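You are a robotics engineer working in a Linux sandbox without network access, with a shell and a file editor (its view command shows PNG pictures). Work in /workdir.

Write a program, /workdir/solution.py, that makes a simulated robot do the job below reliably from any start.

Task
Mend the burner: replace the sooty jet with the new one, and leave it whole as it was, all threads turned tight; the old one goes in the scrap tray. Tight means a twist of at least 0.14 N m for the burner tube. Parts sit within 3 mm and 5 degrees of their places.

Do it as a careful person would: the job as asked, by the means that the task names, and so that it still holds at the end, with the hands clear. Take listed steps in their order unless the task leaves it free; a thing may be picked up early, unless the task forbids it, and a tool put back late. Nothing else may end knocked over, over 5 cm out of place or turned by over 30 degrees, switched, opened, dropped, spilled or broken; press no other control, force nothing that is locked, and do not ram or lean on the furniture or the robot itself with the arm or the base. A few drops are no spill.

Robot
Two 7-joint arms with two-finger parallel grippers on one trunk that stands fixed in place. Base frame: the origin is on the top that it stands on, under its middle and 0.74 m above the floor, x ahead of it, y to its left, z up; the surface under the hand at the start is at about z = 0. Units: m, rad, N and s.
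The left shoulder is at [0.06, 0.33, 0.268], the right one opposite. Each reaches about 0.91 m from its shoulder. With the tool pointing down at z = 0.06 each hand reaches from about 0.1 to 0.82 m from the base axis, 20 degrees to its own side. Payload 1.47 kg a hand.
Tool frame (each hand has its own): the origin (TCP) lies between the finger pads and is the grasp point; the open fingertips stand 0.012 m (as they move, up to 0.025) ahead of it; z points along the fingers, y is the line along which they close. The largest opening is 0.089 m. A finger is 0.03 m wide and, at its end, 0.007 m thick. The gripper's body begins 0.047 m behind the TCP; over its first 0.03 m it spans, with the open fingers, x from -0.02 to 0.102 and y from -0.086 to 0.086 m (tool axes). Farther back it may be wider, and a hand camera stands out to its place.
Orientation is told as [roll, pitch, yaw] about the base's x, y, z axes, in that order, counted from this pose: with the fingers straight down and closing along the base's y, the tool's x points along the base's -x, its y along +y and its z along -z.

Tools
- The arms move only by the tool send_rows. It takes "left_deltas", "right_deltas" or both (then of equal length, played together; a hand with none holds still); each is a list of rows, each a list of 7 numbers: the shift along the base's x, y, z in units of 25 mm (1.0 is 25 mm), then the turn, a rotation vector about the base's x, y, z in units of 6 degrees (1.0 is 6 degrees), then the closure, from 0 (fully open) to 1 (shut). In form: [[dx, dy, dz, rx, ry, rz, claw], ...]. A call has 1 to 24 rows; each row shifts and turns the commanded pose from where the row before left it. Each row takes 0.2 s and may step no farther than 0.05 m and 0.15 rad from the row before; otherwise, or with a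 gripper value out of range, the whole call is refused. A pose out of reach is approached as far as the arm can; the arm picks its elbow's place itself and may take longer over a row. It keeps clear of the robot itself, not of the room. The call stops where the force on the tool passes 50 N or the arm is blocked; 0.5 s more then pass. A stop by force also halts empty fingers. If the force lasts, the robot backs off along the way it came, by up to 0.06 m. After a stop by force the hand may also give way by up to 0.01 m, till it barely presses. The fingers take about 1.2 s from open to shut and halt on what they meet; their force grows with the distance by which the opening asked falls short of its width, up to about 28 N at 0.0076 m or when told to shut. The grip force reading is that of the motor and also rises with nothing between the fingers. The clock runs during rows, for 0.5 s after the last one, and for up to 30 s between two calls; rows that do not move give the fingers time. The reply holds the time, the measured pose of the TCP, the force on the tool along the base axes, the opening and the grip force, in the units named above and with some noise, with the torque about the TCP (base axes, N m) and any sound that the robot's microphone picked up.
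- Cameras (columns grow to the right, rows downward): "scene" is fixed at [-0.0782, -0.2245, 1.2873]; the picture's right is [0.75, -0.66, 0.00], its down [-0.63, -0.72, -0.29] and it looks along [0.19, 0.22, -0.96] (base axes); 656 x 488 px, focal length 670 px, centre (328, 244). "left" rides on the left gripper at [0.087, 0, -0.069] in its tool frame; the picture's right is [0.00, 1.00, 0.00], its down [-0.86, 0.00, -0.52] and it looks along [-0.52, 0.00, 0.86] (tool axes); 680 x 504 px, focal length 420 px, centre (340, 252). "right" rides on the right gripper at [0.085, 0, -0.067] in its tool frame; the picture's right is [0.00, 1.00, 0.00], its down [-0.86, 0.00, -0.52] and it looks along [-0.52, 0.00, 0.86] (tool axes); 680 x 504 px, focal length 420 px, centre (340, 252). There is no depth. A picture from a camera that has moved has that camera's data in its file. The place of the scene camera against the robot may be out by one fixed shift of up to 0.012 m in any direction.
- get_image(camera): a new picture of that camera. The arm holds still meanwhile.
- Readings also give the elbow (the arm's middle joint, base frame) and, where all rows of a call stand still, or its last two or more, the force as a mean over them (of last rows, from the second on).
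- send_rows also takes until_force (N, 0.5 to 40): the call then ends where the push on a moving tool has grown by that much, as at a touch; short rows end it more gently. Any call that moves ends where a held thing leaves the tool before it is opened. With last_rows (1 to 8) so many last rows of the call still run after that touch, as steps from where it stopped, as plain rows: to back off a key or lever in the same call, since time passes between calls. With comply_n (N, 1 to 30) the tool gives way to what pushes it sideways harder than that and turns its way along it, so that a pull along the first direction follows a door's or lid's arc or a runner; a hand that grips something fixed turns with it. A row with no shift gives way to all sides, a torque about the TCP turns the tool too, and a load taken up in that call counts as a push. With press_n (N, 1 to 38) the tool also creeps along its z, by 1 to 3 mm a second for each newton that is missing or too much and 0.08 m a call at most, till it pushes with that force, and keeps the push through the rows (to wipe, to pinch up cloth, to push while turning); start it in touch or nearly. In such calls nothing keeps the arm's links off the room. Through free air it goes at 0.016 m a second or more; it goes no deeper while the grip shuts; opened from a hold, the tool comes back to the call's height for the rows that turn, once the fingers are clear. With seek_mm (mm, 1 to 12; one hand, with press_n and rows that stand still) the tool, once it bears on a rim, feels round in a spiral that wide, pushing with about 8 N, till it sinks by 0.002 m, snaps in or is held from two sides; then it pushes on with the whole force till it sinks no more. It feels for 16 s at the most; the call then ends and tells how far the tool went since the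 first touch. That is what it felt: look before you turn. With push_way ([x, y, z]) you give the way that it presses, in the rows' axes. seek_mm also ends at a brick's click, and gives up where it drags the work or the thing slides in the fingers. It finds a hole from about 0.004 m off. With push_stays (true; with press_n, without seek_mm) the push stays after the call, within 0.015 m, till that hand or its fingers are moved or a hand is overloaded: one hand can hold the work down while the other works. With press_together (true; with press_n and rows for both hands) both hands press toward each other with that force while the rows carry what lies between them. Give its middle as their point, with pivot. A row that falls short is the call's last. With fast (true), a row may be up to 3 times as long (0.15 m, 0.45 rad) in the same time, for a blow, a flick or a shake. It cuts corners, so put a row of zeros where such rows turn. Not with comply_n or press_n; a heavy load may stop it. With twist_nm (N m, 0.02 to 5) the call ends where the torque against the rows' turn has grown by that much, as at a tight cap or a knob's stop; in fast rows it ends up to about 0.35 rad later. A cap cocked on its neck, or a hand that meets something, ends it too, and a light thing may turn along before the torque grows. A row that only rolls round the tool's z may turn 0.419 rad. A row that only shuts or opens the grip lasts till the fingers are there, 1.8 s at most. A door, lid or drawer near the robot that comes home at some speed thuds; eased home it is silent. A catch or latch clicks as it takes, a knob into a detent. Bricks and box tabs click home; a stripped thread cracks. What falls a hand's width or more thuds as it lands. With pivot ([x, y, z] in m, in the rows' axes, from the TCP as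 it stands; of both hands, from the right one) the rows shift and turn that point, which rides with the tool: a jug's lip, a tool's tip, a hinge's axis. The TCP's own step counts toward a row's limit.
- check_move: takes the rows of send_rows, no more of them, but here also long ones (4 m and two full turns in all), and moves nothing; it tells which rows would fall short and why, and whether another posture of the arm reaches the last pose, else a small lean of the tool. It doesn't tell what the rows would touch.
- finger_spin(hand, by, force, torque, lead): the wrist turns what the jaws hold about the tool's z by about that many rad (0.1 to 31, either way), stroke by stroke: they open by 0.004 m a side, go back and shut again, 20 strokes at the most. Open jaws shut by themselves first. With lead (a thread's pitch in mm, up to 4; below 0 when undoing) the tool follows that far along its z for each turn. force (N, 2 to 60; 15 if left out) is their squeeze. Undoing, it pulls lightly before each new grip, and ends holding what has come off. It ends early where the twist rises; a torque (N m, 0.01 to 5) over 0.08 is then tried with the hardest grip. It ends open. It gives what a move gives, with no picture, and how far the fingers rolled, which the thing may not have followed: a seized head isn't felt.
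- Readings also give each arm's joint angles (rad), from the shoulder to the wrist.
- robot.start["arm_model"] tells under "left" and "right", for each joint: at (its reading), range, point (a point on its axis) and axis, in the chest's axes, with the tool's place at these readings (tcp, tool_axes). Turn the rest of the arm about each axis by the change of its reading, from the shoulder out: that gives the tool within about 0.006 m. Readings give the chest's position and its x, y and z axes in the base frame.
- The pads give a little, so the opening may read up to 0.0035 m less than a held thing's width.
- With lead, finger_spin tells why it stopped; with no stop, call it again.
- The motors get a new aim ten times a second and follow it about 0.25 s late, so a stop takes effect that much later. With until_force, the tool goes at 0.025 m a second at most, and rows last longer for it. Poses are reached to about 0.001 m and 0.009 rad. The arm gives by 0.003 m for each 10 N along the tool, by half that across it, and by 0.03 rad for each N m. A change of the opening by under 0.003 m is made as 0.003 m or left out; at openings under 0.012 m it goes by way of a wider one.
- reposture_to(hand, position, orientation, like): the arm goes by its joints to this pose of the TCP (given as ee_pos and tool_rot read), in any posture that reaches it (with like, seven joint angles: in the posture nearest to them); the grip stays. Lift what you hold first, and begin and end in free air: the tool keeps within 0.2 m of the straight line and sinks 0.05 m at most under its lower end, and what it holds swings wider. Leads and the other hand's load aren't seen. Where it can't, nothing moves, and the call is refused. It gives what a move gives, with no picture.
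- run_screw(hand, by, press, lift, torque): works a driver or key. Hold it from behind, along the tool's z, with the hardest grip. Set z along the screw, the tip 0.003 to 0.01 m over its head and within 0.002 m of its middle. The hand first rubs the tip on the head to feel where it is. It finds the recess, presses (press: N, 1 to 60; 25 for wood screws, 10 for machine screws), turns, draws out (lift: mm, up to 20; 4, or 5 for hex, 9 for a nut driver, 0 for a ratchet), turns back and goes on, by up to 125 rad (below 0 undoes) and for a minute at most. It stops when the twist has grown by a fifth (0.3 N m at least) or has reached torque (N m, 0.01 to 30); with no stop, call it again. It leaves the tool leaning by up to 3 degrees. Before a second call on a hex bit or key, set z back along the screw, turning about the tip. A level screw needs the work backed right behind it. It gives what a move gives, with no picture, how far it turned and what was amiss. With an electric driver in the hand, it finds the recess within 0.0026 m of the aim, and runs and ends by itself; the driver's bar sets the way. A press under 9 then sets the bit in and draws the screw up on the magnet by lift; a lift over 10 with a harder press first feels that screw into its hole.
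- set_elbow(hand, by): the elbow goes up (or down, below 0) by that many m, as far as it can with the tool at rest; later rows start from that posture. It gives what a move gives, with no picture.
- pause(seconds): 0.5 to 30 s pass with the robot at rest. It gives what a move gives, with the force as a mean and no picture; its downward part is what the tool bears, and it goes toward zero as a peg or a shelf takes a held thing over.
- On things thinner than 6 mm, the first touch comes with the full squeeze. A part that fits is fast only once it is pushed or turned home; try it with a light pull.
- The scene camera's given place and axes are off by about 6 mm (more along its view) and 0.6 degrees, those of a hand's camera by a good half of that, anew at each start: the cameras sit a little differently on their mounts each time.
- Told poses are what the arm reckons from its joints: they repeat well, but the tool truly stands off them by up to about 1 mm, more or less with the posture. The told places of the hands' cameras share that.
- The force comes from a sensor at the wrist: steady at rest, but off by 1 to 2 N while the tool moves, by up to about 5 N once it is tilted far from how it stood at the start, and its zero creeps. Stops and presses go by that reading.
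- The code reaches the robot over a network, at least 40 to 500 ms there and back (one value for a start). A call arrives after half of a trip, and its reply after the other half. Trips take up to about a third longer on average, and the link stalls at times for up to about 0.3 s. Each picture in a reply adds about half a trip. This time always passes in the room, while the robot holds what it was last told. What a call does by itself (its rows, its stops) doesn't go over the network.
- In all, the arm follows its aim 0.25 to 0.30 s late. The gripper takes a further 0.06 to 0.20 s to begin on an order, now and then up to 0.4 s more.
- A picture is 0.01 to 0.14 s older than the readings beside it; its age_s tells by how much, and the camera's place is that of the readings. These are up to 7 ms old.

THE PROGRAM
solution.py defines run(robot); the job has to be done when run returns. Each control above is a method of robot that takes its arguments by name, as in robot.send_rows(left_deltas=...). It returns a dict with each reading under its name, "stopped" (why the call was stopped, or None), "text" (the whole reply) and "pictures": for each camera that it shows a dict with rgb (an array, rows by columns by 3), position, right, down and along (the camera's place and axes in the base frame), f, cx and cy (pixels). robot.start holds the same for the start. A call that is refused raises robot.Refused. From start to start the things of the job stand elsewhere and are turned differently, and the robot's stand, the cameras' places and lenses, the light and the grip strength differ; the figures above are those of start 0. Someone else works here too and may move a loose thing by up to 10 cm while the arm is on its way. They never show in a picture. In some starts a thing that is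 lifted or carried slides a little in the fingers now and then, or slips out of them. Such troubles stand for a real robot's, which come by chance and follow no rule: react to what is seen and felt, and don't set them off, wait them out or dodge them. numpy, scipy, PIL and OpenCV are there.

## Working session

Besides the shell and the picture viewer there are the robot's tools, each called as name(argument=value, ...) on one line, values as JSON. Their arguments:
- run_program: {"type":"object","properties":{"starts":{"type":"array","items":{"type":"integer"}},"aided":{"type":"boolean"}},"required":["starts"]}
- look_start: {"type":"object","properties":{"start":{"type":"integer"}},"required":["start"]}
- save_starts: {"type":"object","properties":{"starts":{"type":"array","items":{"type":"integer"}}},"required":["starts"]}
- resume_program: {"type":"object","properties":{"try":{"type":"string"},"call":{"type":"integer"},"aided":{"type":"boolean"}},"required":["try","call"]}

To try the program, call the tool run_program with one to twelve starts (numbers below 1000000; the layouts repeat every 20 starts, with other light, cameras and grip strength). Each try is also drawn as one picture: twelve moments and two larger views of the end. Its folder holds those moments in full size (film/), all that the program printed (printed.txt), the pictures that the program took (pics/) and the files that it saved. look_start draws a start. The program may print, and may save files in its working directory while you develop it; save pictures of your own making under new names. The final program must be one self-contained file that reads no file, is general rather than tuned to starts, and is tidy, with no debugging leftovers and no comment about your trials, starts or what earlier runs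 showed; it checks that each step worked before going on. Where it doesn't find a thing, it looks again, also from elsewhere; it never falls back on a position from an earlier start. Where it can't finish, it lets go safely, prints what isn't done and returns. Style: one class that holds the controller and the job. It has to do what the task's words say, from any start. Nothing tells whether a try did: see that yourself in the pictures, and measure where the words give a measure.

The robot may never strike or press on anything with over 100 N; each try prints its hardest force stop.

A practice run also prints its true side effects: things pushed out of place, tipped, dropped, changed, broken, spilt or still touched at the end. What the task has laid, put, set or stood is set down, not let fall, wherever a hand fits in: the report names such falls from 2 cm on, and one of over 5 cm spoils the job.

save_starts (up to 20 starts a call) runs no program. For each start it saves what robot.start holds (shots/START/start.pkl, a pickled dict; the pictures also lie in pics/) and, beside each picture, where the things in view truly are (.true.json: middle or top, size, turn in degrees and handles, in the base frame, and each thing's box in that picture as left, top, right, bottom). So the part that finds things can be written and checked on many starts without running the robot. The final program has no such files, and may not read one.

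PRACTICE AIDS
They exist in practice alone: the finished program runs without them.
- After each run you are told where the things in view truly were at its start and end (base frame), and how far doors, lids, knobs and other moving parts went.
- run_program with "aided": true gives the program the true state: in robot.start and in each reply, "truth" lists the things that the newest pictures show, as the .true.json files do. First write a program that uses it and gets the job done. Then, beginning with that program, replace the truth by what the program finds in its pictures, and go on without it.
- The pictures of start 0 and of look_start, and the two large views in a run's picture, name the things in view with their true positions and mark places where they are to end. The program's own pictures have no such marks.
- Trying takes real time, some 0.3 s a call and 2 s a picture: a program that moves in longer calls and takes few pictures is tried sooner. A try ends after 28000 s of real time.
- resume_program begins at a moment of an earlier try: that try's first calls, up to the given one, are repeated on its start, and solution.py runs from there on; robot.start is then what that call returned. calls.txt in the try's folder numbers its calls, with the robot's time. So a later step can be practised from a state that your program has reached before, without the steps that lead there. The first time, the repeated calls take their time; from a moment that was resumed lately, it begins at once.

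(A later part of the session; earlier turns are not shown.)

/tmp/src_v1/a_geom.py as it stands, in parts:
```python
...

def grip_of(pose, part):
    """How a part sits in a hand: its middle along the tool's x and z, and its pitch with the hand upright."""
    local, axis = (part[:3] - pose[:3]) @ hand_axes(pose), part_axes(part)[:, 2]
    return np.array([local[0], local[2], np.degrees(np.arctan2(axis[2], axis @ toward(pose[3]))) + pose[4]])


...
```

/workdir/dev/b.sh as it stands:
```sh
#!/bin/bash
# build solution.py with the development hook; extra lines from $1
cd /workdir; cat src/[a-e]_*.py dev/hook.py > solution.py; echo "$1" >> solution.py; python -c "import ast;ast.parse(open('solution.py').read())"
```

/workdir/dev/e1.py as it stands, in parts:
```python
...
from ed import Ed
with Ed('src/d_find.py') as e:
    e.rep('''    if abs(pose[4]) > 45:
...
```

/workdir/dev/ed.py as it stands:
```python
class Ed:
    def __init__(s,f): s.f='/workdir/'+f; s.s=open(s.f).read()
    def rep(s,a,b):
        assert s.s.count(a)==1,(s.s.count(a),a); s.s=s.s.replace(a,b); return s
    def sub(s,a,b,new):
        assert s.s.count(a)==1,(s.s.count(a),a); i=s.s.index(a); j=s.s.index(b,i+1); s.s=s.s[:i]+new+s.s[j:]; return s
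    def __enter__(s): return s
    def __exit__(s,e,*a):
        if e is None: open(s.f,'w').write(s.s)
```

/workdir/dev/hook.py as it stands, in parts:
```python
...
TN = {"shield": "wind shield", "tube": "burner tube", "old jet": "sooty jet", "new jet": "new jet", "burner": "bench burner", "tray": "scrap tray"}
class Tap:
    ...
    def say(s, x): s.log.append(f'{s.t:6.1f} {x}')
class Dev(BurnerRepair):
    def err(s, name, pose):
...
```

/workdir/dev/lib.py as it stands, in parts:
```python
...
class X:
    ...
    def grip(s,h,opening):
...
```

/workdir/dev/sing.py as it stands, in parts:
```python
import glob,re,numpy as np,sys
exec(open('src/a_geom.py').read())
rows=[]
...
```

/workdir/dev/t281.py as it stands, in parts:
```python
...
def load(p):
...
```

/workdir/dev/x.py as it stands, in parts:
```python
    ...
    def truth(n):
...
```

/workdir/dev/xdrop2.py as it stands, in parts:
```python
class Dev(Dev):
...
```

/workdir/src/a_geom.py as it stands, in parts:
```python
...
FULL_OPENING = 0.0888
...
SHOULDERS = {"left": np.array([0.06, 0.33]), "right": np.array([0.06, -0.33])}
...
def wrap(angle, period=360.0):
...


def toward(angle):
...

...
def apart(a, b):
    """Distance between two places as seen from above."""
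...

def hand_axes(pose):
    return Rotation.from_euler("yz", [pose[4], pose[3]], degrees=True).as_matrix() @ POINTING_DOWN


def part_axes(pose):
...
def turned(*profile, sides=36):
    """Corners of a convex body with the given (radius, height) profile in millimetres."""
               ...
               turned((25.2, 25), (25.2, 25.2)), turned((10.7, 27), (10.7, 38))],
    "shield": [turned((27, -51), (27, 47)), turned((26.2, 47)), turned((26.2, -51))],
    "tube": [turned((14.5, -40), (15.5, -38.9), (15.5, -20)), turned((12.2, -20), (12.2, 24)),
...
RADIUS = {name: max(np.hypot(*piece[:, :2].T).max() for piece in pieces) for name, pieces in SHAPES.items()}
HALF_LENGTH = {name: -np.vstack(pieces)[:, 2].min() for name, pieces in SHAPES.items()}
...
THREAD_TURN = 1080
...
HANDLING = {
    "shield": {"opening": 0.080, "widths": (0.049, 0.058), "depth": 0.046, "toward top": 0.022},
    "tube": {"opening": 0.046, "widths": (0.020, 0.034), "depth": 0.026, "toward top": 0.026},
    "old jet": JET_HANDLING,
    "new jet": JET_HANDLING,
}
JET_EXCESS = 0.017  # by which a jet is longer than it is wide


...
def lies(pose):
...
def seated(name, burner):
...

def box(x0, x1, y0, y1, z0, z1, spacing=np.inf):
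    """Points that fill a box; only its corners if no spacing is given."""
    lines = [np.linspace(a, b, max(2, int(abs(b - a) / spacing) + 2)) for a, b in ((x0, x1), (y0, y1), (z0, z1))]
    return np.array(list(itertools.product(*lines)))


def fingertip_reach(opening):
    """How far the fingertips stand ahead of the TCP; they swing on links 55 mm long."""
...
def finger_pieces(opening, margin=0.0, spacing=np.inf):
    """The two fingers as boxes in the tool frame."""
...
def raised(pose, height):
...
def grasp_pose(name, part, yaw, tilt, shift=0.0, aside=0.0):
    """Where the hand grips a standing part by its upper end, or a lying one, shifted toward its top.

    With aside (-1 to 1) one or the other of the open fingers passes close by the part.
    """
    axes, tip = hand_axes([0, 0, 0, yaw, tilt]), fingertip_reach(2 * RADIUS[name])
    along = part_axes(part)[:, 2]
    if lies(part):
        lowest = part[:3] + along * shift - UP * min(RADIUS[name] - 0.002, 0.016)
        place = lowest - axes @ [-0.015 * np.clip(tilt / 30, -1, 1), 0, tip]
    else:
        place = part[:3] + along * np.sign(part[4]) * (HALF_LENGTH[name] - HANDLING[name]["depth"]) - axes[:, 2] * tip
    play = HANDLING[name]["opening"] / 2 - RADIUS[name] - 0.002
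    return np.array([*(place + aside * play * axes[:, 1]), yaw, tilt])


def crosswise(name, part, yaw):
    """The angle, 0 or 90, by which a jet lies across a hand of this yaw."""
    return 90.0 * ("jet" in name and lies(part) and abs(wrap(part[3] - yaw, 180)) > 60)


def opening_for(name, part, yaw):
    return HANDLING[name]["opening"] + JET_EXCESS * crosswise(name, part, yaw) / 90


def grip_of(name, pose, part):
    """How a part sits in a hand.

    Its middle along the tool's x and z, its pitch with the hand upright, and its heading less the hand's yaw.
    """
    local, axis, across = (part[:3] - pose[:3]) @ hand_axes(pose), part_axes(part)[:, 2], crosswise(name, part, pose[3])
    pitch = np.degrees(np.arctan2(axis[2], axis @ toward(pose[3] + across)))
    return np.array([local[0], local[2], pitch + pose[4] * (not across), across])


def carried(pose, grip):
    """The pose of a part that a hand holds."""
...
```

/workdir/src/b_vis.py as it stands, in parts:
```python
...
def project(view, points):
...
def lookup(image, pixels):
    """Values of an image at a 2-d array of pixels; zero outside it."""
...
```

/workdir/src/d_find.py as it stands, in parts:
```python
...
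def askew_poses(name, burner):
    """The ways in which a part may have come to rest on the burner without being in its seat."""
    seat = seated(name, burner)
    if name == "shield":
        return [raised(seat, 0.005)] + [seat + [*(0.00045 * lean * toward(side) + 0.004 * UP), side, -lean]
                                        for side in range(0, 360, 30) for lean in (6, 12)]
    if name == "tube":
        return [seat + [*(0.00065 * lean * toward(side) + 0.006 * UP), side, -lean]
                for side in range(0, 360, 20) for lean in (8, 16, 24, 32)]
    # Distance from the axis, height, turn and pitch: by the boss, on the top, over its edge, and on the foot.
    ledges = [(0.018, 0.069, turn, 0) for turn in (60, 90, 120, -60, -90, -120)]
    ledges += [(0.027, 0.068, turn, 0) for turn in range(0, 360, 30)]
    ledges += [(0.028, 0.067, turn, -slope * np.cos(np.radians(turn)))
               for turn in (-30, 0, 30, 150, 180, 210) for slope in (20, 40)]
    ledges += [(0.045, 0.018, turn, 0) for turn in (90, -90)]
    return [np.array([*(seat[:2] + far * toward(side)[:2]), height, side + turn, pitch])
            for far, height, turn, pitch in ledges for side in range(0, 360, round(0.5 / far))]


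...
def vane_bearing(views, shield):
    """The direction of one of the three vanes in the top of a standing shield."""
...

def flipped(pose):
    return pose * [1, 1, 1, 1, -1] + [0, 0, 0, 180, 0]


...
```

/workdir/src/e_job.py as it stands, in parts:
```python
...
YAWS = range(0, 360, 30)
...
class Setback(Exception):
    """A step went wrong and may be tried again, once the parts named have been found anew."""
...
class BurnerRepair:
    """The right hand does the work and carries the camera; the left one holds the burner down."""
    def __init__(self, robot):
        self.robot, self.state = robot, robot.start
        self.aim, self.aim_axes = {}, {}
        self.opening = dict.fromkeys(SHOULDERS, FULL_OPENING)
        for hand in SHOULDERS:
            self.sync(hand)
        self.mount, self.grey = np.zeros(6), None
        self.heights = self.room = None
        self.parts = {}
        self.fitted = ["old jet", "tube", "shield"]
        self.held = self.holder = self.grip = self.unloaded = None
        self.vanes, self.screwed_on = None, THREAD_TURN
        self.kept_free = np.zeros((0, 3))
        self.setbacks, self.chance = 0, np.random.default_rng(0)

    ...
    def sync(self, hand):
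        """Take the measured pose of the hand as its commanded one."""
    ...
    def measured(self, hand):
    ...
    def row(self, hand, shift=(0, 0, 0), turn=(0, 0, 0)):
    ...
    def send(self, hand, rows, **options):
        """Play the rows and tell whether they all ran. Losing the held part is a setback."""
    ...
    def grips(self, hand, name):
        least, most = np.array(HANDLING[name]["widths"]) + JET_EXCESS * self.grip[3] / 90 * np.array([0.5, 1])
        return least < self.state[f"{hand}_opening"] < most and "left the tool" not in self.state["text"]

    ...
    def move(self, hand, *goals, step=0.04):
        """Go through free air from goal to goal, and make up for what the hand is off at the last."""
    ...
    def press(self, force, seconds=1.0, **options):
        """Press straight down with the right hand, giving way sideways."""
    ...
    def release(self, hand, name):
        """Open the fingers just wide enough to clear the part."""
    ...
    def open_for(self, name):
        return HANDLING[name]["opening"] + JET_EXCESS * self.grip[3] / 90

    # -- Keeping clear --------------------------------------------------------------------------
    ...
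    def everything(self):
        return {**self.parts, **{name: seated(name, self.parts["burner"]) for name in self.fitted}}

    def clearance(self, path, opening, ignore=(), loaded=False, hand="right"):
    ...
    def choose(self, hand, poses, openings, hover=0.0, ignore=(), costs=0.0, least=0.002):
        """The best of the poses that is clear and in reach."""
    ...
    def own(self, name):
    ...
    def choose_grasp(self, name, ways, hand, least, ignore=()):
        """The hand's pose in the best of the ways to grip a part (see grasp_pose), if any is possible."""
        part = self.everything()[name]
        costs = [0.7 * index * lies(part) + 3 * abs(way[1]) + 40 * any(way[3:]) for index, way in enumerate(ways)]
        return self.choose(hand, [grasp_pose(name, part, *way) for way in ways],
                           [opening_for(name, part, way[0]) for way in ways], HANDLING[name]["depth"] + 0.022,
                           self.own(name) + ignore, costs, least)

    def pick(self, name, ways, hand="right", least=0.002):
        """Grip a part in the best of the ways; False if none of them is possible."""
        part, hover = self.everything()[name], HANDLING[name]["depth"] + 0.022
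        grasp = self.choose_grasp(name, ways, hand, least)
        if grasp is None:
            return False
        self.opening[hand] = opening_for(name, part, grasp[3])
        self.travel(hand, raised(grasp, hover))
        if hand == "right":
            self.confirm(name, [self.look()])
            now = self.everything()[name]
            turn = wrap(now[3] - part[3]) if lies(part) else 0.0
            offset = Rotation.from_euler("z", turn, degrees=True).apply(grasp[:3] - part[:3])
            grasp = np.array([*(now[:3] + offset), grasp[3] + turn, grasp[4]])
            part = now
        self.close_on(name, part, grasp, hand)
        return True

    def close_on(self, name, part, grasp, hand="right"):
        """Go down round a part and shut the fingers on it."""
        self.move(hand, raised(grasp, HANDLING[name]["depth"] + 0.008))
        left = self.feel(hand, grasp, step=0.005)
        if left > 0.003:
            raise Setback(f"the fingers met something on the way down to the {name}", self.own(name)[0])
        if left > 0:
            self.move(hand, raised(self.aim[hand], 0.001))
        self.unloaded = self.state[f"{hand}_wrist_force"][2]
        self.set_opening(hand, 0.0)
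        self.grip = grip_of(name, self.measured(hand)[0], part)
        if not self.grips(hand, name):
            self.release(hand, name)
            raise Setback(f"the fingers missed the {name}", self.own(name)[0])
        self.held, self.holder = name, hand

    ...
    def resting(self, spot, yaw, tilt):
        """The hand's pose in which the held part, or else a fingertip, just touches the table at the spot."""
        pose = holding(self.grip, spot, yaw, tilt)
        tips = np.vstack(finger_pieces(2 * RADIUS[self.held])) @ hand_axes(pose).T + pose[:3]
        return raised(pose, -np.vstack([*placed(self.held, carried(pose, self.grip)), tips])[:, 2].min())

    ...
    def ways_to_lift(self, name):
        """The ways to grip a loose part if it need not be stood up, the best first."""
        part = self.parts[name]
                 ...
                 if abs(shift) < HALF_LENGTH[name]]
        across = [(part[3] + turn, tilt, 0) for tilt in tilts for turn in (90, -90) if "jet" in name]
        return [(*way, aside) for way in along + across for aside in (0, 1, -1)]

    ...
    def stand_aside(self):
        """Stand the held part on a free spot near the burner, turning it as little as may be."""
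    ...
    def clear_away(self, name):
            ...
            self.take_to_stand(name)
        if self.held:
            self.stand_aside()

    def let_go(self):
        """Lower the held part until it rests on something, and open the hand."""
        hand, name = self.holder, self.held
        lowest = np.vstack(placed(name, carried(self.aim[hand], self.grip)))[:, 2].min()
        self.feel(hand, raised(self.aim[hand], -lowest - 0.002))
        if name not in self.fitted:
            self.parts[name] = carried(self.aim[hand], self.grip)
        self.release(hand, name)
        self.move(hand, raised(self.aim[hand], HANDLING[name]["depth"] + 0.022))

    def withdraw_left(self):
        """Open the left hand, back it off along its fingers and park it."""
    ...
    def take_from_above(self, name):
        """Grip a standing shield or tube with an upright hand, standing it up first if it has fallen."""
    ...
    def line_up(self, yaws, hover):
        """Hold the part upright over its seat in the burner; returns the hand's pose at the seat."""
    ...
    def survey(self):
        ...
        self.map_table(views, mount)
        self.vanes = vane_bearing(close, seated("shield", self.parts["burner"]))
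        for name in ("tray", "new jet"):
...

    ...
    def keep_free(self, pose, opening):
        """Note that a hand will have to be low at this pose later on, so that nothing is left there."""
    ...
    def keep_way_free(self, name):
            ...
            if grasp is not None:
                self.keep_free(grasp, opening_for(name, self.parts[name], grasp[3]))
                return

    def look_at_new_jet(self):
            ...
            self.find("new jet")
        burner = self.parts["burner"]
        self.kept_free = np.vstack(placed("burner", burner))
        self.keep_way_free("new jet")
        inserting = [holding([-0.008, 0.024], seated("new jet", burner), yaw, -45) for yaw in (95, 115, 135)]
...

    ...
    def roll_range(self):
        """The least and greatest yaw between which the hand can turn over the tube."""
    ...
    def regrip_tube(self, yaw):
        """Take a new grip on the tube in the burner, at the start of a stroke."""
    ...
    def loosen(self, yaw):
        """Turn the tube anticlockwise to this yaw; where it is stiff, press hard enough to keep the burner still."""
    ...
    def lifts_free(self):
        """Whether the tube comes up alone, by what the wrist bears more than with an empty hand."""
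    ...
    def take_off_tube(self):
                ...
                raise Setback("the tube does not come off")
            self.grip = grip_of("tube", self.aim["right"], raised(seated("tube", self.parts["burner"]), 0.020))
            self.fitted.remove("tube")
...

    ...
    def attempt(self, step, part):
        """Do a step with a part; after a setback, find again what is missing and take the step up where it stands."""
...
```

View /tmp/v.png

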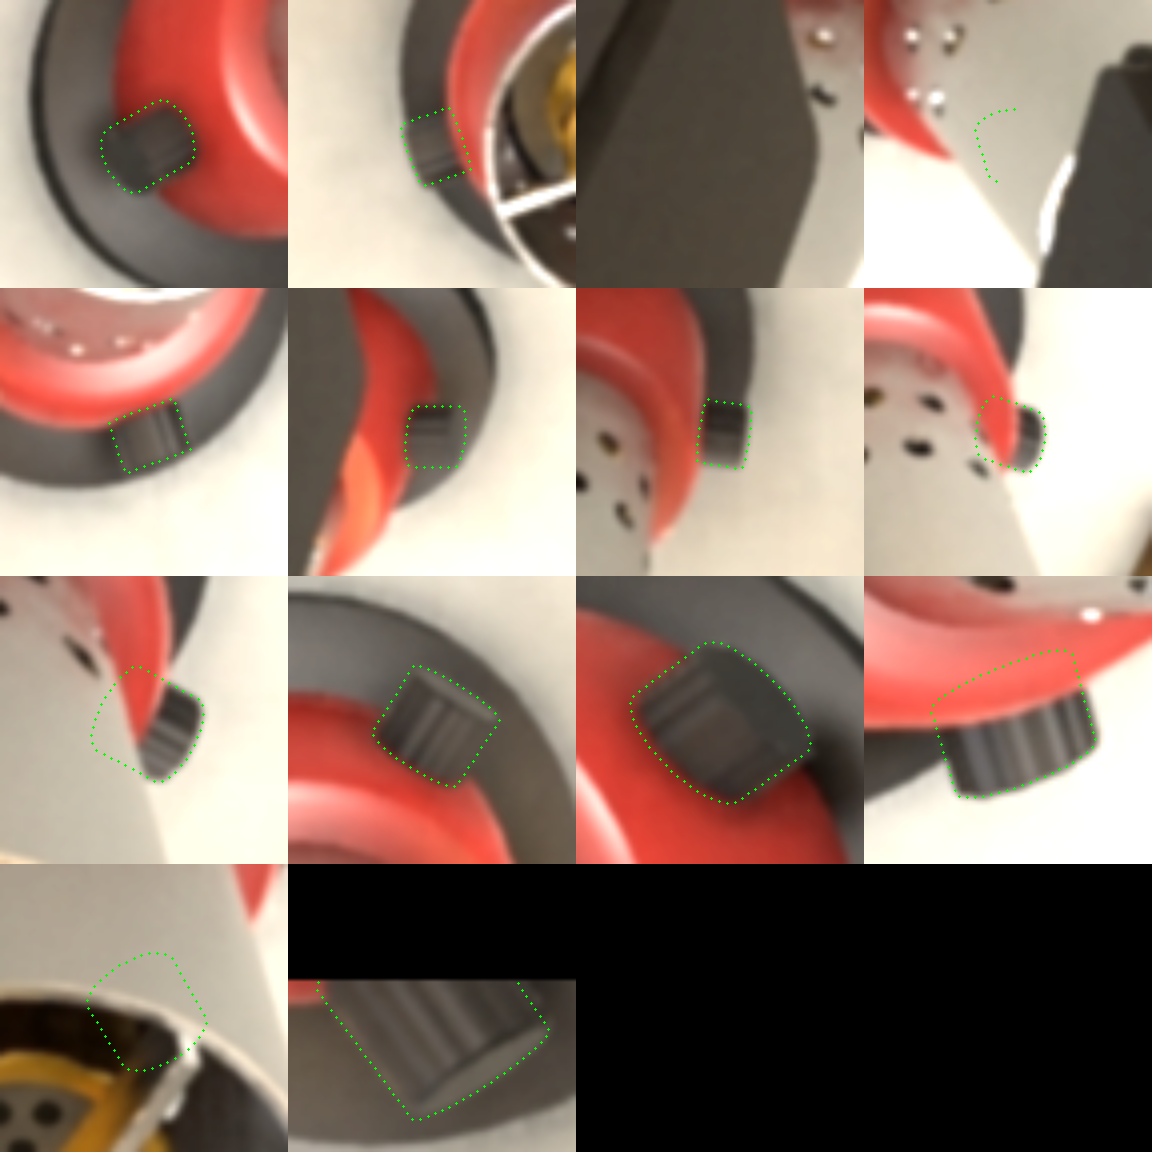

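```bash
cd /workdir && cat > /tmp/p.py <<'EOF'
import sys; sys.path.insert(0,'dev')
from ed import Ed
with Ed('src/a_geom.py') as e:
    e.rep('''    "shield": [turned((27, -51)''','''    "knob": [turned((7.7, -6), (7.7, 6))],
    "shield": [turned((27, -51)''')
    e.rep('''JET_EXCESS = 0.017  # by which a jet is longer than it is wide
''','')
    e.rep('''def box(x0''','''def knob_pose(burner, side):
    return np.array([*(burner[:2] + 0.044 * toward(side)[:2]), 0.0365, side, 0.0])


def box(x0''')
    e.rep('''    """Where the hand grips a standing part by its upper end, or a lying one, shifted toward its top.

    With aside (-1 to 1) one or the other of the open fingers passes close by the part.
    """
    axes, tip = hand_axes([0, 0, 0, yaw, tilt]), fingertip_reach(2 * RADIUS[name])
    along = part_axes(part)[:, 2]
    if lies(part):
''','''    """Where the hand grips a standing part by its upper end, or a lying one, shifted across the fingers.

    With aside (-1 to 1) one or the other of the open fingers passes close by the part.
    """
    across = crosswise(name, part, yaw)
    axes, tip = hand_axes([0, 0, 0, yaw, tilt]), fingertip_reach(width_of(name, across))
    along = toward(yaw) if across else part_axes(part)[:, 2]
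    if lies(part):
''')
    e.rep('''    play = HANDLING[name]["opening"] / 2 - RADIUS[name] - 0.002
''','''    play = (opening_for(name, across) - width_of(name, across)) / 2 - 0.002
''')
    e.rep('''    """The angle, 0 or 90, by which a jet lies across a hand of this yaw."""
    return 90.0 * ("jet" in name and lies(part) and abs(wrap(part[3] - yaw, 180)) > 60)


def opening_for(name, part, yaw):
    return HANDLING[name]["opening"] + JET_EXCESS * crosswise(name, part, yaw) / 90
''','''    """The angle, 0 or 90, by which a part lies across a hand of this yaw, to be gripped by its ends."""
    return 90.0 * (lies(part) and abs(wrap(part[3] - yaw, 180)) > 60)


def width_of(name, across):
    return 2 * (HALF_LENGTH[name] if across else RADIUS[name])


def opening_for(name, across):
    return min(HANDLING[name]["opening"] + width_of(name, across) - width_of(name, 0), FULL_OPENING)
''')
    e.rep('def crosswise(name, part, yaw):','def crosswise(part, yaw):')
    e.rep('across = crosswise(name, part, yaw)','across = crosswise(part, yaw)')
    e.rep('crosswise(name, part, pose[3])','crosswise(part, pose[3])')
    e.rep('def grip_of(name, pose, part):','def grip_of(pose, part):')
with Ed('src/d_find.py') as e:
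    e.rep('for lean in (8, 16, 24, 32)]','for lean in range(8, 65, 8)]')
    e.rep('''def flipped(pose):''','''def knob_bearing(views, burner):
    """The side of the burner's red body on which its dark gas knob stands."""
    angles = np.arange(0, 360, 3)
    outward = np.array([toward(angle) for angle in angles])
    ring = burner[:3] + 0.039 * outward
    red, count = np.zeros((2, len(angles)))
    for view in views:
        pixels, sight = project(view, ring[None]), view["place"] - ring
        seen = (lookup(view["open"], pixels)[0] > 0) & ((sight * outward).sum(1) > 0.05 * np.linalg.norm(sight, axis=1))
        red, count = red + seen * lookup(view["rgb"], pixels)[0, :, 0], count + seen
    red = (red + 0.3 * red.sum() / (count.sum() + 1)) / (count + 0.3)
    return angles[ndimage.gaussian_filter1d(red, 2, mode="wrap").argmin()]


def flipped(pose):''')
with Ed('src/e_job.py') as e:
    e.rep('''        self.vanes, self.screwed_on = None, THREAD_TURN
''','''        self.knob, self.vanes, self.screwed_on = 0.0, 0.0, THREAD_TURN
        self.failed_grasps = []
''')
    e.rep('''        least, most = np.array(HANDLING[name]["widths"]) + JET_EXCESS * self.grip[3] / 90 * np.array([0.5, 1])
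''','''        excess = width_of(name, self.grip[3]) - width_of(name, 0)
        least, most = np.array(HANDLING[name]["widths"]) + [excess / 2, excess]
''')
    e.rep('''        return HANDLING[name]["opening"] + JET_EXCESS * self.grip[3] / 90
''','''        return opening_for(name, self.grip[3])
''')
    e.rep('''        return {**self.parts, **{name: seated(name, self.parts["burner"]) for name in self.fitted}}
''','''        burner = self.parts["burner"]
        return {**self.parts, "knob": knob_pose(burner, self.knob), **{name: seated(name, burner) for name in self.fitted}}
''')
    e.rep('''        costs = [0.7 * index * lies(part) + 3 * abs(way[1]) + 40 * any(way[3:]) for index, way in enumerate(ways)]
        return self.choose(hand, [grasp_pose(name, part, *way) for way in ways],
                           [opening_for(name, part, way[0]) for way in ways], HANDLING[name]["depth"] + 0.022,
                           self.own(name) + ignore, costs, least)
''','''        grasps = [grasp_pose(name, part, *way) for way in ways]
        costs = [0.7 * index * lies(part) + 3 * abs(way[1]) + 40 * any(way[3:])
                 + 300 * sum(alike(grasp, failed) for failed in self.failed_grasps)
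                 for index, (way, grasp) in enumerate(zip(ways, grasps))]
        return self.choose(hand, grasps, [opening_for(name, crosswise(part, way[0])) for way in ways],
                           HANDLING[name]["depth"] + 0.022, self.own(name) + ignore, costs, least)
''')
    e.rep('self.opening[hand] = opening_for(name, part, grasp[3])','self.opening[hand] = opening_for(name, crosswise(part, grasp[3]))')
    e.rep('self.keep_free(grasp, opening_for(name, self.parts[name], grasp[3]))','self.keep_free(grasp, opening_for(name, crosswise(self.parts[name], grasp[3])))')
    e.rep('''        if left > 0.003:
            raise''','''        if left > 0.003:
            self.failed_grasps.append(grasp)
            raise''')
    e.rep('''        if not self.grips(hand, name):
            self.release(hand, name)
''','''        if not self.grips(hand, name):
            self.failed_grasps.append(grasp)
            self.release(hand, name)
''')
    e.rep('grip_of(name, self.measured(hand)[0], part)','grip_of(self.measured(hand)[0], part)')
    e.rep('grip_of("tube", self.aim["right"],','grip_of(self.aim["right"],')
    e.rep('finger_pieces(2 * RADIUS[self.held])','finger_pieces(width_of(self.held, self.grip[3]))')
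    e.rep('''        across = [(part[3] + turn, tilt, 0) for tilt in tilts for turn in (90, -90) if "jet" in name]
''','''        across = [(part[3] + turn, tilt, shift) for shift in shifts[:3] for tilt in tilts for turn in (90, -90)
                  if width_of(name, 90) < FULL_OPENING]
''')
    e.rep('''        self.vanes = vane_bearing(''','''        self.knob = knob_bearing(views, self.parts["burner"])
        self.vanes = vane_bearing(''')
    e.rep('''            if self.held:
                self.regrip_tube(low)
            elif not self.pick("tube", [(low, 0)]):
                raise Setback("the hand does not get at the tube")
            for _ in range(int(2 * THREAD_TURN / (high - low + 1)) + 2):
                self.press(10)
                before = self.aim["right"][3]
                self.loosen(high)
                self.screwed_on -= self.aim["right"][3] - before
                self.press(1)
                if self.screwed_on < -30 and self.lifts_free():
                    break
                self.regrip_tube(low)
''','''            if not self.held and not self.pick("tube", [(low, 0)]):
                raise Setback("the hand does not get at the tube")
            for _ in range(int(2 * THREAD_TURN / (high - low + 1)) + 3):
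                if self.screwed_on < -30 and self.lifts_free():
                    break
                if self.aim["right"][3] > low + 5:
                    self.regrip_tube(low)
                self.press(10)
                before = self.aim["right"][3]
                self.loosen(high)
                self.screwed_on -= self.aim["right"][3] - before
                self.press(1)
''')
with Ed('src/a_geom.py') as e:
    e.rep('''def hand_axes(pose):''','''def alike(a, b):
    """Whether two poses of a hand are much the same."""
    return np.linalg.norm((a - b)[:3]) < 0.01 and np.abs(wrap(a - b)[3:]).max() < 10


def hand_axes(pose):''')
EOF
python /tmp/p.py; grep -n "JET_EXCESS\|opening_for\|crosswise\|grip_of\|everything()" src/*.py | cut -c1-170
cat > /tmp/t.py <<'EOF'
import sys; sys.path.insert(0,'dev')
from t281 import *
for r in sorted(glob.glob('runs/086_*')+glob.glob('runs/074_*')+glob.glob('runs/071_*')):
    try: d=pickle.load(open(r+'/data.pkl','rb')); st=pickle.load(open(r+'/state_look_at_new_jet.pkl','rb'))
    except Exception: continue
    V=[load(dict(p,mount=st['mount'])) for p in d['pics'][:10]]
    print(r[5:], knob_bearing(V,st['parts']['burner']), end='; ')
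EOF
python /tmp/t.py
```

```text
src/a_geom.py:251:    across = crosswise(part, yaw)
src/a_geom.py:259:    play = (opening_for(name, across) - width_of(name, across)) / 2 - 0.002
src/a_geom.py:263:def crosswise(part, yaw):
src/a_geom.py:272:def opening_for(name, across):
src/a_geom.py:276:def grip_of(pose, part):
src/a_geom.py:281:    local, axis, across = (part[:3] - pose[:3]) @ hand_axes(pose), part_axes(part)[:, 2], crosswise(part, pose[3])
src/e_job.py:144:        return opening_for(name, self.grip[3])
src/e_job.py:152:        return min([fixed.min()] + [distance_to_part(points, name, pose) for name, pose in self.everything().items()
src/e_job.py:260:            np.vstack([*placed(name, pose), pose[:3]]) for name, pose in self.everything().items() if name != self.held]
src/e_job.py:291:        others = [(other, pose) for other, pose in self.everything().items()
src/e_job.py:436:            brass = [1.2 * (piece - pose[:3]) + pose[:3] for other, pose in self.everything().items()
src/e_job.py:466:        new &= ~footprints(self.everything()) & ~BY_THE_TRUNK & ~BY_THE_RIGHT_ARM
src/e_job.py:475:        part = self.everything()[name]
src/e_job.py:480:        return self.choose(hand, grasps, [opening_for(name, crosswise(part, way[0])) for way in ways],
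src/e_job.py:485:        part, hover = self.everything()[name], HANDLING[name]["depth"] + 0.022
src/e_job.py:489:        self.opening[hand] = opening_for(name, crosswise(part, grasp[3]))
src/e_job.py:493:            now = self.everything()[name]
src/e_job.py:512:        self.grip = grip_of(self.measured(hand)[0], part)
src/e_job.py:767:                self.keep_free(grasp, opening_for(name, crosswise(self.parts[name], grasp[3])))
src/e_job.py:862:            self.grip = grip_of(self.aim["right"], raised(seated("tube", self.parts["burner"]), 0.020))
071_start200 273; 071_start201 273; 071_start202 270; 071_start203 273; 071_start204 270; 071_start205 273; 071_start206 273; 071_start207 273; 071_start208 273; 071_start209 273; 071_start210 273; 071_start213 273; 074_start260 273; 074_start261 273; 074_start262 273; 074_start263 273; 074_start264 273; 074_start265 273; 074_start266 273; 074_start267 273; 074_start268 270; 074_start269 273; 074_start270 273; 074_start271 270; 086_start260 273; 086_start261 273; 086_start264 273; 086_start265 273; 086_start266 273; 086_start267 273; 086_start268 270; 086_start269 273; 086_start270 273; 086_start271 273; 086_start289 270; 086_start292 273; 
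```

```bash
cd /workdir && cat > dev/xstuck.py <<'EOF'

def run(robot):
    tap = Tap(robot); s = tap.job = Dev(tap)
    d = pickle.load(open(f'/workdir/runs/{FROM}/state_scrap_old_jet.pkl', 'rb')); d.pop('n'); d.pop('state'); s.__dict__.update(d); s.room = d['room'].astype(float)
    s.knob = 273; s.parts = pickle.load(open(f'/workdir/runs/{FROM}/data.pkl', 'rb'))['parts']; s.held = None
    for h in SHOULDERS: s.sync(h); s.opening[h] = min(s.state[h + '_opening'], FULL_OPENING)
    s.parts.setdefault('tube', raised(seated('tube', s.parts['burner']), 0.04)); first = [1]
    def step():
        if first: first.pop(); raise Setback('dropped', 'tube')
        s.take_from_above('tube'); s.stand_aside()
    try: print(s.attempt(step, 'tube'))
    except Exception: print(traceback.format_exc()[-900:])
    open('log.txt', 'w').write('\n'.join(tap.log) + '\n')
    pickle.dump(dict(pics=tap.pics, heights=s.heights, grey=s.grey, parts=s.parts, kept=s.kept_free), open('data.pkl', 'wb'))
TRIES = 6
EOF
for s in 271 265 292 266; do echo $s; awk '{print}' runs/086_start$s/calls.txt | tail -1; done; grep -n "#!" runs/086_start271/log.txt | tail -6;  grep -n "#!" runs/086_start266/log.txt | head -3; awk '$2>=640 && $2<=680' runs/086_start271/calls.txt | head -3
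dev/b.sh "$(cat dev/xstuck.py)
FROM='086_start271'"
```

```text
271
614 916.9 s send_rows
265
310 428.9 s send_rows
292
255 494.5 s send_rows
266
588 1037.4 s get_image
222: 277.7 #! dropped
238: 293.2 #! the tube slipped out of the fingers
356: 472.9 #! neither hand gets at the tube
463: 643.1 #! neither hand gets at the tube
532: 755.1 #! neither hand gets at the tube
637: 916.9 #! neither hand gets at the tube
231: 342.6 #! dropped h 0.046 far 0.004 v 0.003
232: 342.6 #! dropped
360: 580.6 #! the tube was not found
440 642.2 s send_rows
441 643.1 s send_rows
442 648.1 s send_rows
```

resume_program(try="086_start271", call=441, aided=true)

```text
start 271: the program ran to its end; ended at 972 s after 209 calls; force stops 0; side effects: none; picture: runs/087_start271/film.png
truly, at the start (base frame, m): wind shield middle [0.285, 0.045, 0.109], turned -90.0 degrees; new jet middle [0.19, 0.121, 0.006], turned -23.0 degrees; burner tube middle [0.285, 0.045, 0.104], turned -90.0 degrees; scrap tray top [0.215, 0.205, 0.004], turned -90.0 degrees; burner leaflet middle [0.531, 0.095, 0.133], turned -86.0 degrees; bench burner middle [0.285, 0.045, 0.038], turned -90.0 degrees; small gas can middle [0.265, -0.235, 0.07], turned -90.0 degrees; scrap tray middle [0.215, 0.205, 0.009], turned -90.0 degrees; thumbtack middle [0.195, -0.315, 0.016], turned -90.0 degrees
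truly, at the end (base frame, m): wind shield middle [0.22, -0.021, 0.051], turned -115.0 degrees; new jet middle [0.19, 0.121, 0.006], turned -23.0 degrees; burner tube middle [0.402, 0.121, 0.04], turned 114.0 degrees; sooty jet middle [0.286, 0.041, 0.081], turned -88.0 degrees; scrap tray top [0.215, 0.205, 0.004], turned -90.0 degrees; burner leaflet middle [0.531, 0.095, 0.133], turned -86.0 degrees; bench burner middle [0.285, 0.042, 0.038], turned -88.0 degrees; scrap tray middle [0.215, 0.205, 0.009], turned -90.0 degrees; small gas can middle [0.265, -0.235, 0.07], turned -90.0 degrees
Setback: dropped.
Setback: the tube slipped out of the fingers.
True
```

```bash
cd /workdir; grep -v " pic \| n[0-9]* {'fast\|'by'" runs/087_start271/log.txt | cut -c1-200 | awk 'NR<400' | grep -n "#\|until\|check" | cut -c1-215 | head -70
```

```text
1:   0.0 ## step call 0
2:   0.0 #! dropped
4: 667.4 # confirm shield [220.3 -20.   51.    4.5  90. ] q=0.54 err [0.3 1.  0. ] y-115 t0
5: 667.4 # likely tube [428. -65.  16.  78.   0.] 0.43; [234. -69.  16. 150.   0.] 0.19; [238. 205.  16.  90.   0.] 0.25; [215. 228.  19.  -1.   0.] 0.30;
10: 686.6 # find tube [426.5 -65.4  15.5  87.6   0. ] q=0.45 err [-0.5 -1.4 -0.5] y-161 t92
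13: 695.3 # find tube [206.7 231.3  18.5 178.7   0. ] q=0.27 err [-220.3  295.3    2.5] y-161 t92
18: 704.2 # find tube [237.7 207.3  18.5  90.    0. ] q=0.30 err [-189.3  271.3    2.5] y-161 t92
20: 725.6 # confirm shield [220.3 -20.1  51.    4.5  90. ] q=0.54 err [0.3 0.9 0. ] y-115 t0
21: 725.6 # likely tube [426. -62.  16. 266.   0.] 0.45; [292.  14.  16. 213.   0.] 0.15; [238. 206.  16. 272.   0.] 0.24; [215. 228.  19.  -1.   0.] 0.29;
27: 746.4 # find tube [426.7 -63.4  15.5 269.9   0. ] q=0.38 err [-0.3  0.6 -0.5] y-161 t92
31: 756.6 # find tube [216.5 231.2  18.5 178.9   0. ] q=0.24 err [-210.5  295.2    2.5] y-161 t92
36: 766.4 # find tube [239.7 207.6  18.5  89.7   0. ] q=0.30 err [-187.3  271.6    2.5] y-161 t92
38: 789.6 # confirm shield [220.4 -19.8  51.    4.5  90. ] q=0.54 err [0.4 1.2 0. ] y-115 t0
39: 789.6 # likely tube [426. -62.  16. 268.   0.] 0.44; [238. 205.  16.  90.   0.] 0.26; [287.   9.  16.  17.   0.] 0.20; [  -3. -146.   16.   75.    0.] 0.00; [215. 228.  19.  -1.   0.] 0.30;
44: 808.9 # find tube [426.8 -65.3  15.5  87.5   0. ] q=0.46 err [-0.2 -1.3 -0.5] y-161 t92
47: 821.1 # confirm tube [427.  -63.3  15.5 265.    0. ] q=0.55 err [ 0.   0.7 -0.5] y-161 t92
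49: 824.2 r n7 {'until_force': 3.0} p=[418.7 -62.   23.3] r=[  0.   45.  175.3] F=[-0.6, 0.7, 0.5] Tz=-0.04 op=88.7 q=[ -78  -30  123  140 -102   13  159] el=507 
52: 832.9 #! the tube slipped out of the fingers
56: 862.6 # confirm shield [220.7 -20.6  51.    4.5  90. ] q=0.54 err [0.7 0.4 0. ] y-115 t0
57: 862.6 # likely tube [427. -55.  16. 268.   0.] 0.56; [238. 206.  16.  90.   0.] 0.26; [215. 178.  19.   1.   0.] 0.27;
63: 883.3 # find tube [427.4 -55.9  15.5 269.8   0. ] q=0.54 err [ 0.4  1.1 -0.5] y-4 t92
65: 889.6 # confirm tube [427.1 -56.4  15.5 270.2   0. ] q=0.53 err [ 0.1  0.6 -0.5] y-4 t92
67: 892.6 r n7 {'until_force': 3.0} p=[418.9 -53.1  23.6] r=[  -0.2   44.9 -179.8] F=[-0.6, 0.4, 0.5] Tz=-0.03 op=88.7 q=[-88 -37 153 145  63 -30   9] el=473 
70: 907.9 r n16 {'until_force': 2.5} p=[329.5 220.7  28.1] r=[ -0.1   0.  120. ] F=[-1.0, 0.4, 0.9] Tz=0.01 op=79.9 q=[-92 -47 149  90  28  51 107] el=437 stopped in row 11 (right hand): the force on the
74: 910.7 # confirm tube [ 330.6  220.8   15.5 -149.1    0. ] q=0.54 err [0.6 0.8 0.5] y-61 t91
77: 917.3 # confirm tube [ 331.   220.6   15.5 -150.4    0. ] q=0.60 err [1.  0.6 0.5] y-61 t91
80: 921.4 r n7 {'until_force': 3.0} p=[302.2 203.6  29.4] r=[   0.1   45.  -150.5] F=[-0.6, 0.3, 0.3] Tz=-0.08 op=45.9 q=[-77 -38 142 116 -90  10 136] el=473 
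84: 932.3 r n16 {'until_force': 2.5} p=[317.9 -98.5  73. ] r=[  -0.1  -45.1 -125.1] F=[-1.1, 0.6, 1.6] Tz=0.14 op=28.9 q=[-103  -32  146  111    7   86  -18] el=495 stopped in row 11 (right hand): the fo
87: 934.6 # confirm tube [ 310.8 -107.9   40.   234.8   90. ] q=0.54 err [0.8 1.1 0. ] y-22 t0
89: 936.8 # confirm tube [ 310.5 -108.4   40.   234.8   90. ] q=0.71 err [0.5 0.6 0. ] y-22 t0
91: 939.8 r n7 {'until_force': 3.0} p=[ 313.3 -102.9   77.2] r=[   0.  -15. -120.] F=[-0.7, 0.4, 0.9] Tz=0.05 op=45.6 q=[-91  -2 135 142  -4  52 -13] el=560 
94: 951.5 r n15 {'until_force': 2.5} p=[343.2 165.6  80.9] r=[   0.  -15. -120.] F=[-0.8, -0.1, 0.9] Tz=0.05 op=28.6 q=[-97 -45 148  81  22  76 -13] el=443 stopped in row 9 (right hand): the force on the
97: 953.9 # confirm tube [340.1 160.2  40.  240.   90. ] q=0.77 err [0.1 1.2 0. ] y-21 t0
100: 956.4 # confirm tube [340.  160.3  40.  240.   90. ] q=0.76 err [0.  1.3 0. ] y-21 t0
102: 959.3 r n7 {'until_force': 3.0} p=[340.  160.6  77.7] r=[  -0.3    0.1 -120.1] F=[-0.7, 0.4, 0.6] Tz=0.01 op=45.6 q=[-89 -34 145 104  25  50 -16] el=488 
105: 969.3 r n15 {'until_force': 2.5} p=[400.8 120.9  78. ] r=[-0.1  0.2 14.7] F=[-0.7, 0.5, 1.1] Tz=0.0 op=28.6 q=[-103  -32  153  104   19   50 -154] el=493 stopped in row 11 (right hand): the force on 
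109: 972.3 # confirm tube [400.4 121.2  40.  374.7  90. ] q=0.73 err [-1.6  0.2  0. ] y114 t0
```

```bash
cd /workdir && cat > dev/xdrop3.py <<'EOF'

class Dev(Dev):
    def take_off_tube(s):
        if not s.shielded: s.shielded = True; s.trial('shield', 2, s.take_off_shield)
        super().take_off_tube()
    shielded = False
    def scrap_old_jet(s):
        def lay(): s.screwed_on = -40; s.take_off_tube()
        s.trial('tube', 3, lay)
        raise KeyboardInterrupt
    def trial(s, name, count, lay):
        for k in range(count):
            def drop():
                s.take_from_above(name); side = RNG.uniform(0, 360)
                if name == 'tube':
                    low, high = s.roll_range(); top = 0.05
                    seat = s.line_up(np.arange(high, low, -45), hover=top)
                    h = RNG.uniform(0.03, 0.07); free = h > 0.036
                elif k == 0:
                    top = 0.105; seat = s.line_up(YAWS, hover=top); h = RNG.uniform(0.06, 0.12); free = h > 0.09
                else:
                    top = h = RNG.uniform(0.04, 0.15); seat = s.aim['right']; free = h > 0.1
                far = RNG.uniform(0, 0.016 if free else 0.003)
                goal = raised(seat, h) + [*(far * toward(side)), 0, 0]
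                s.move('right', raised(goal, max(top - h, 0)), goal)
                s.parts[name] = carried(goal, s.grip); s.held = None; s.opening['right'] = HANDLING[name]['opening']
                v = RNG.uniform(0, 0.012) * free
                s.send('right', [s.row('right', [*(v * toward(side)[:2]), 0.003])] * 2 + [s.row('right', [0, 0, 0.015])] * 4); s.sync('right')
                s.robot.say(f'#! dropped h {h:.3f} far {far:.3f} v {v:.3f}')
            state = {'n': 0}
            def seek():
                if not state['n']: state['n'] = 1; raise Setback('dropped', name)
            for f in (drop, seek, lay):
                def g():
                    try: f()
                    except Setback as e: s.robot.say(f'#! {e}'); raise
                ok = BurnerRepair.attempt(s, g, name)
                t = s.robot.truth.get(TN[name]); b = s.robot.truth['bench burner']['centre']
                if f is seek: print(name, 'found' if ok else 'LOST', 'r', round(1000 * apart(t['centre'], b)), 'z', t['centre'][2], 'tilt', t['tilt'], s.err(name, s.parts.get(name)) if ok else '', name in s.fitted)
                if not ok: print('FAILED', f.__name__); raise KeyboardInterrupt
TRIES = 5
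EOF
dev/b.sh "$(cat dev/xdrop3.py)"
```

```text
(no output)
```

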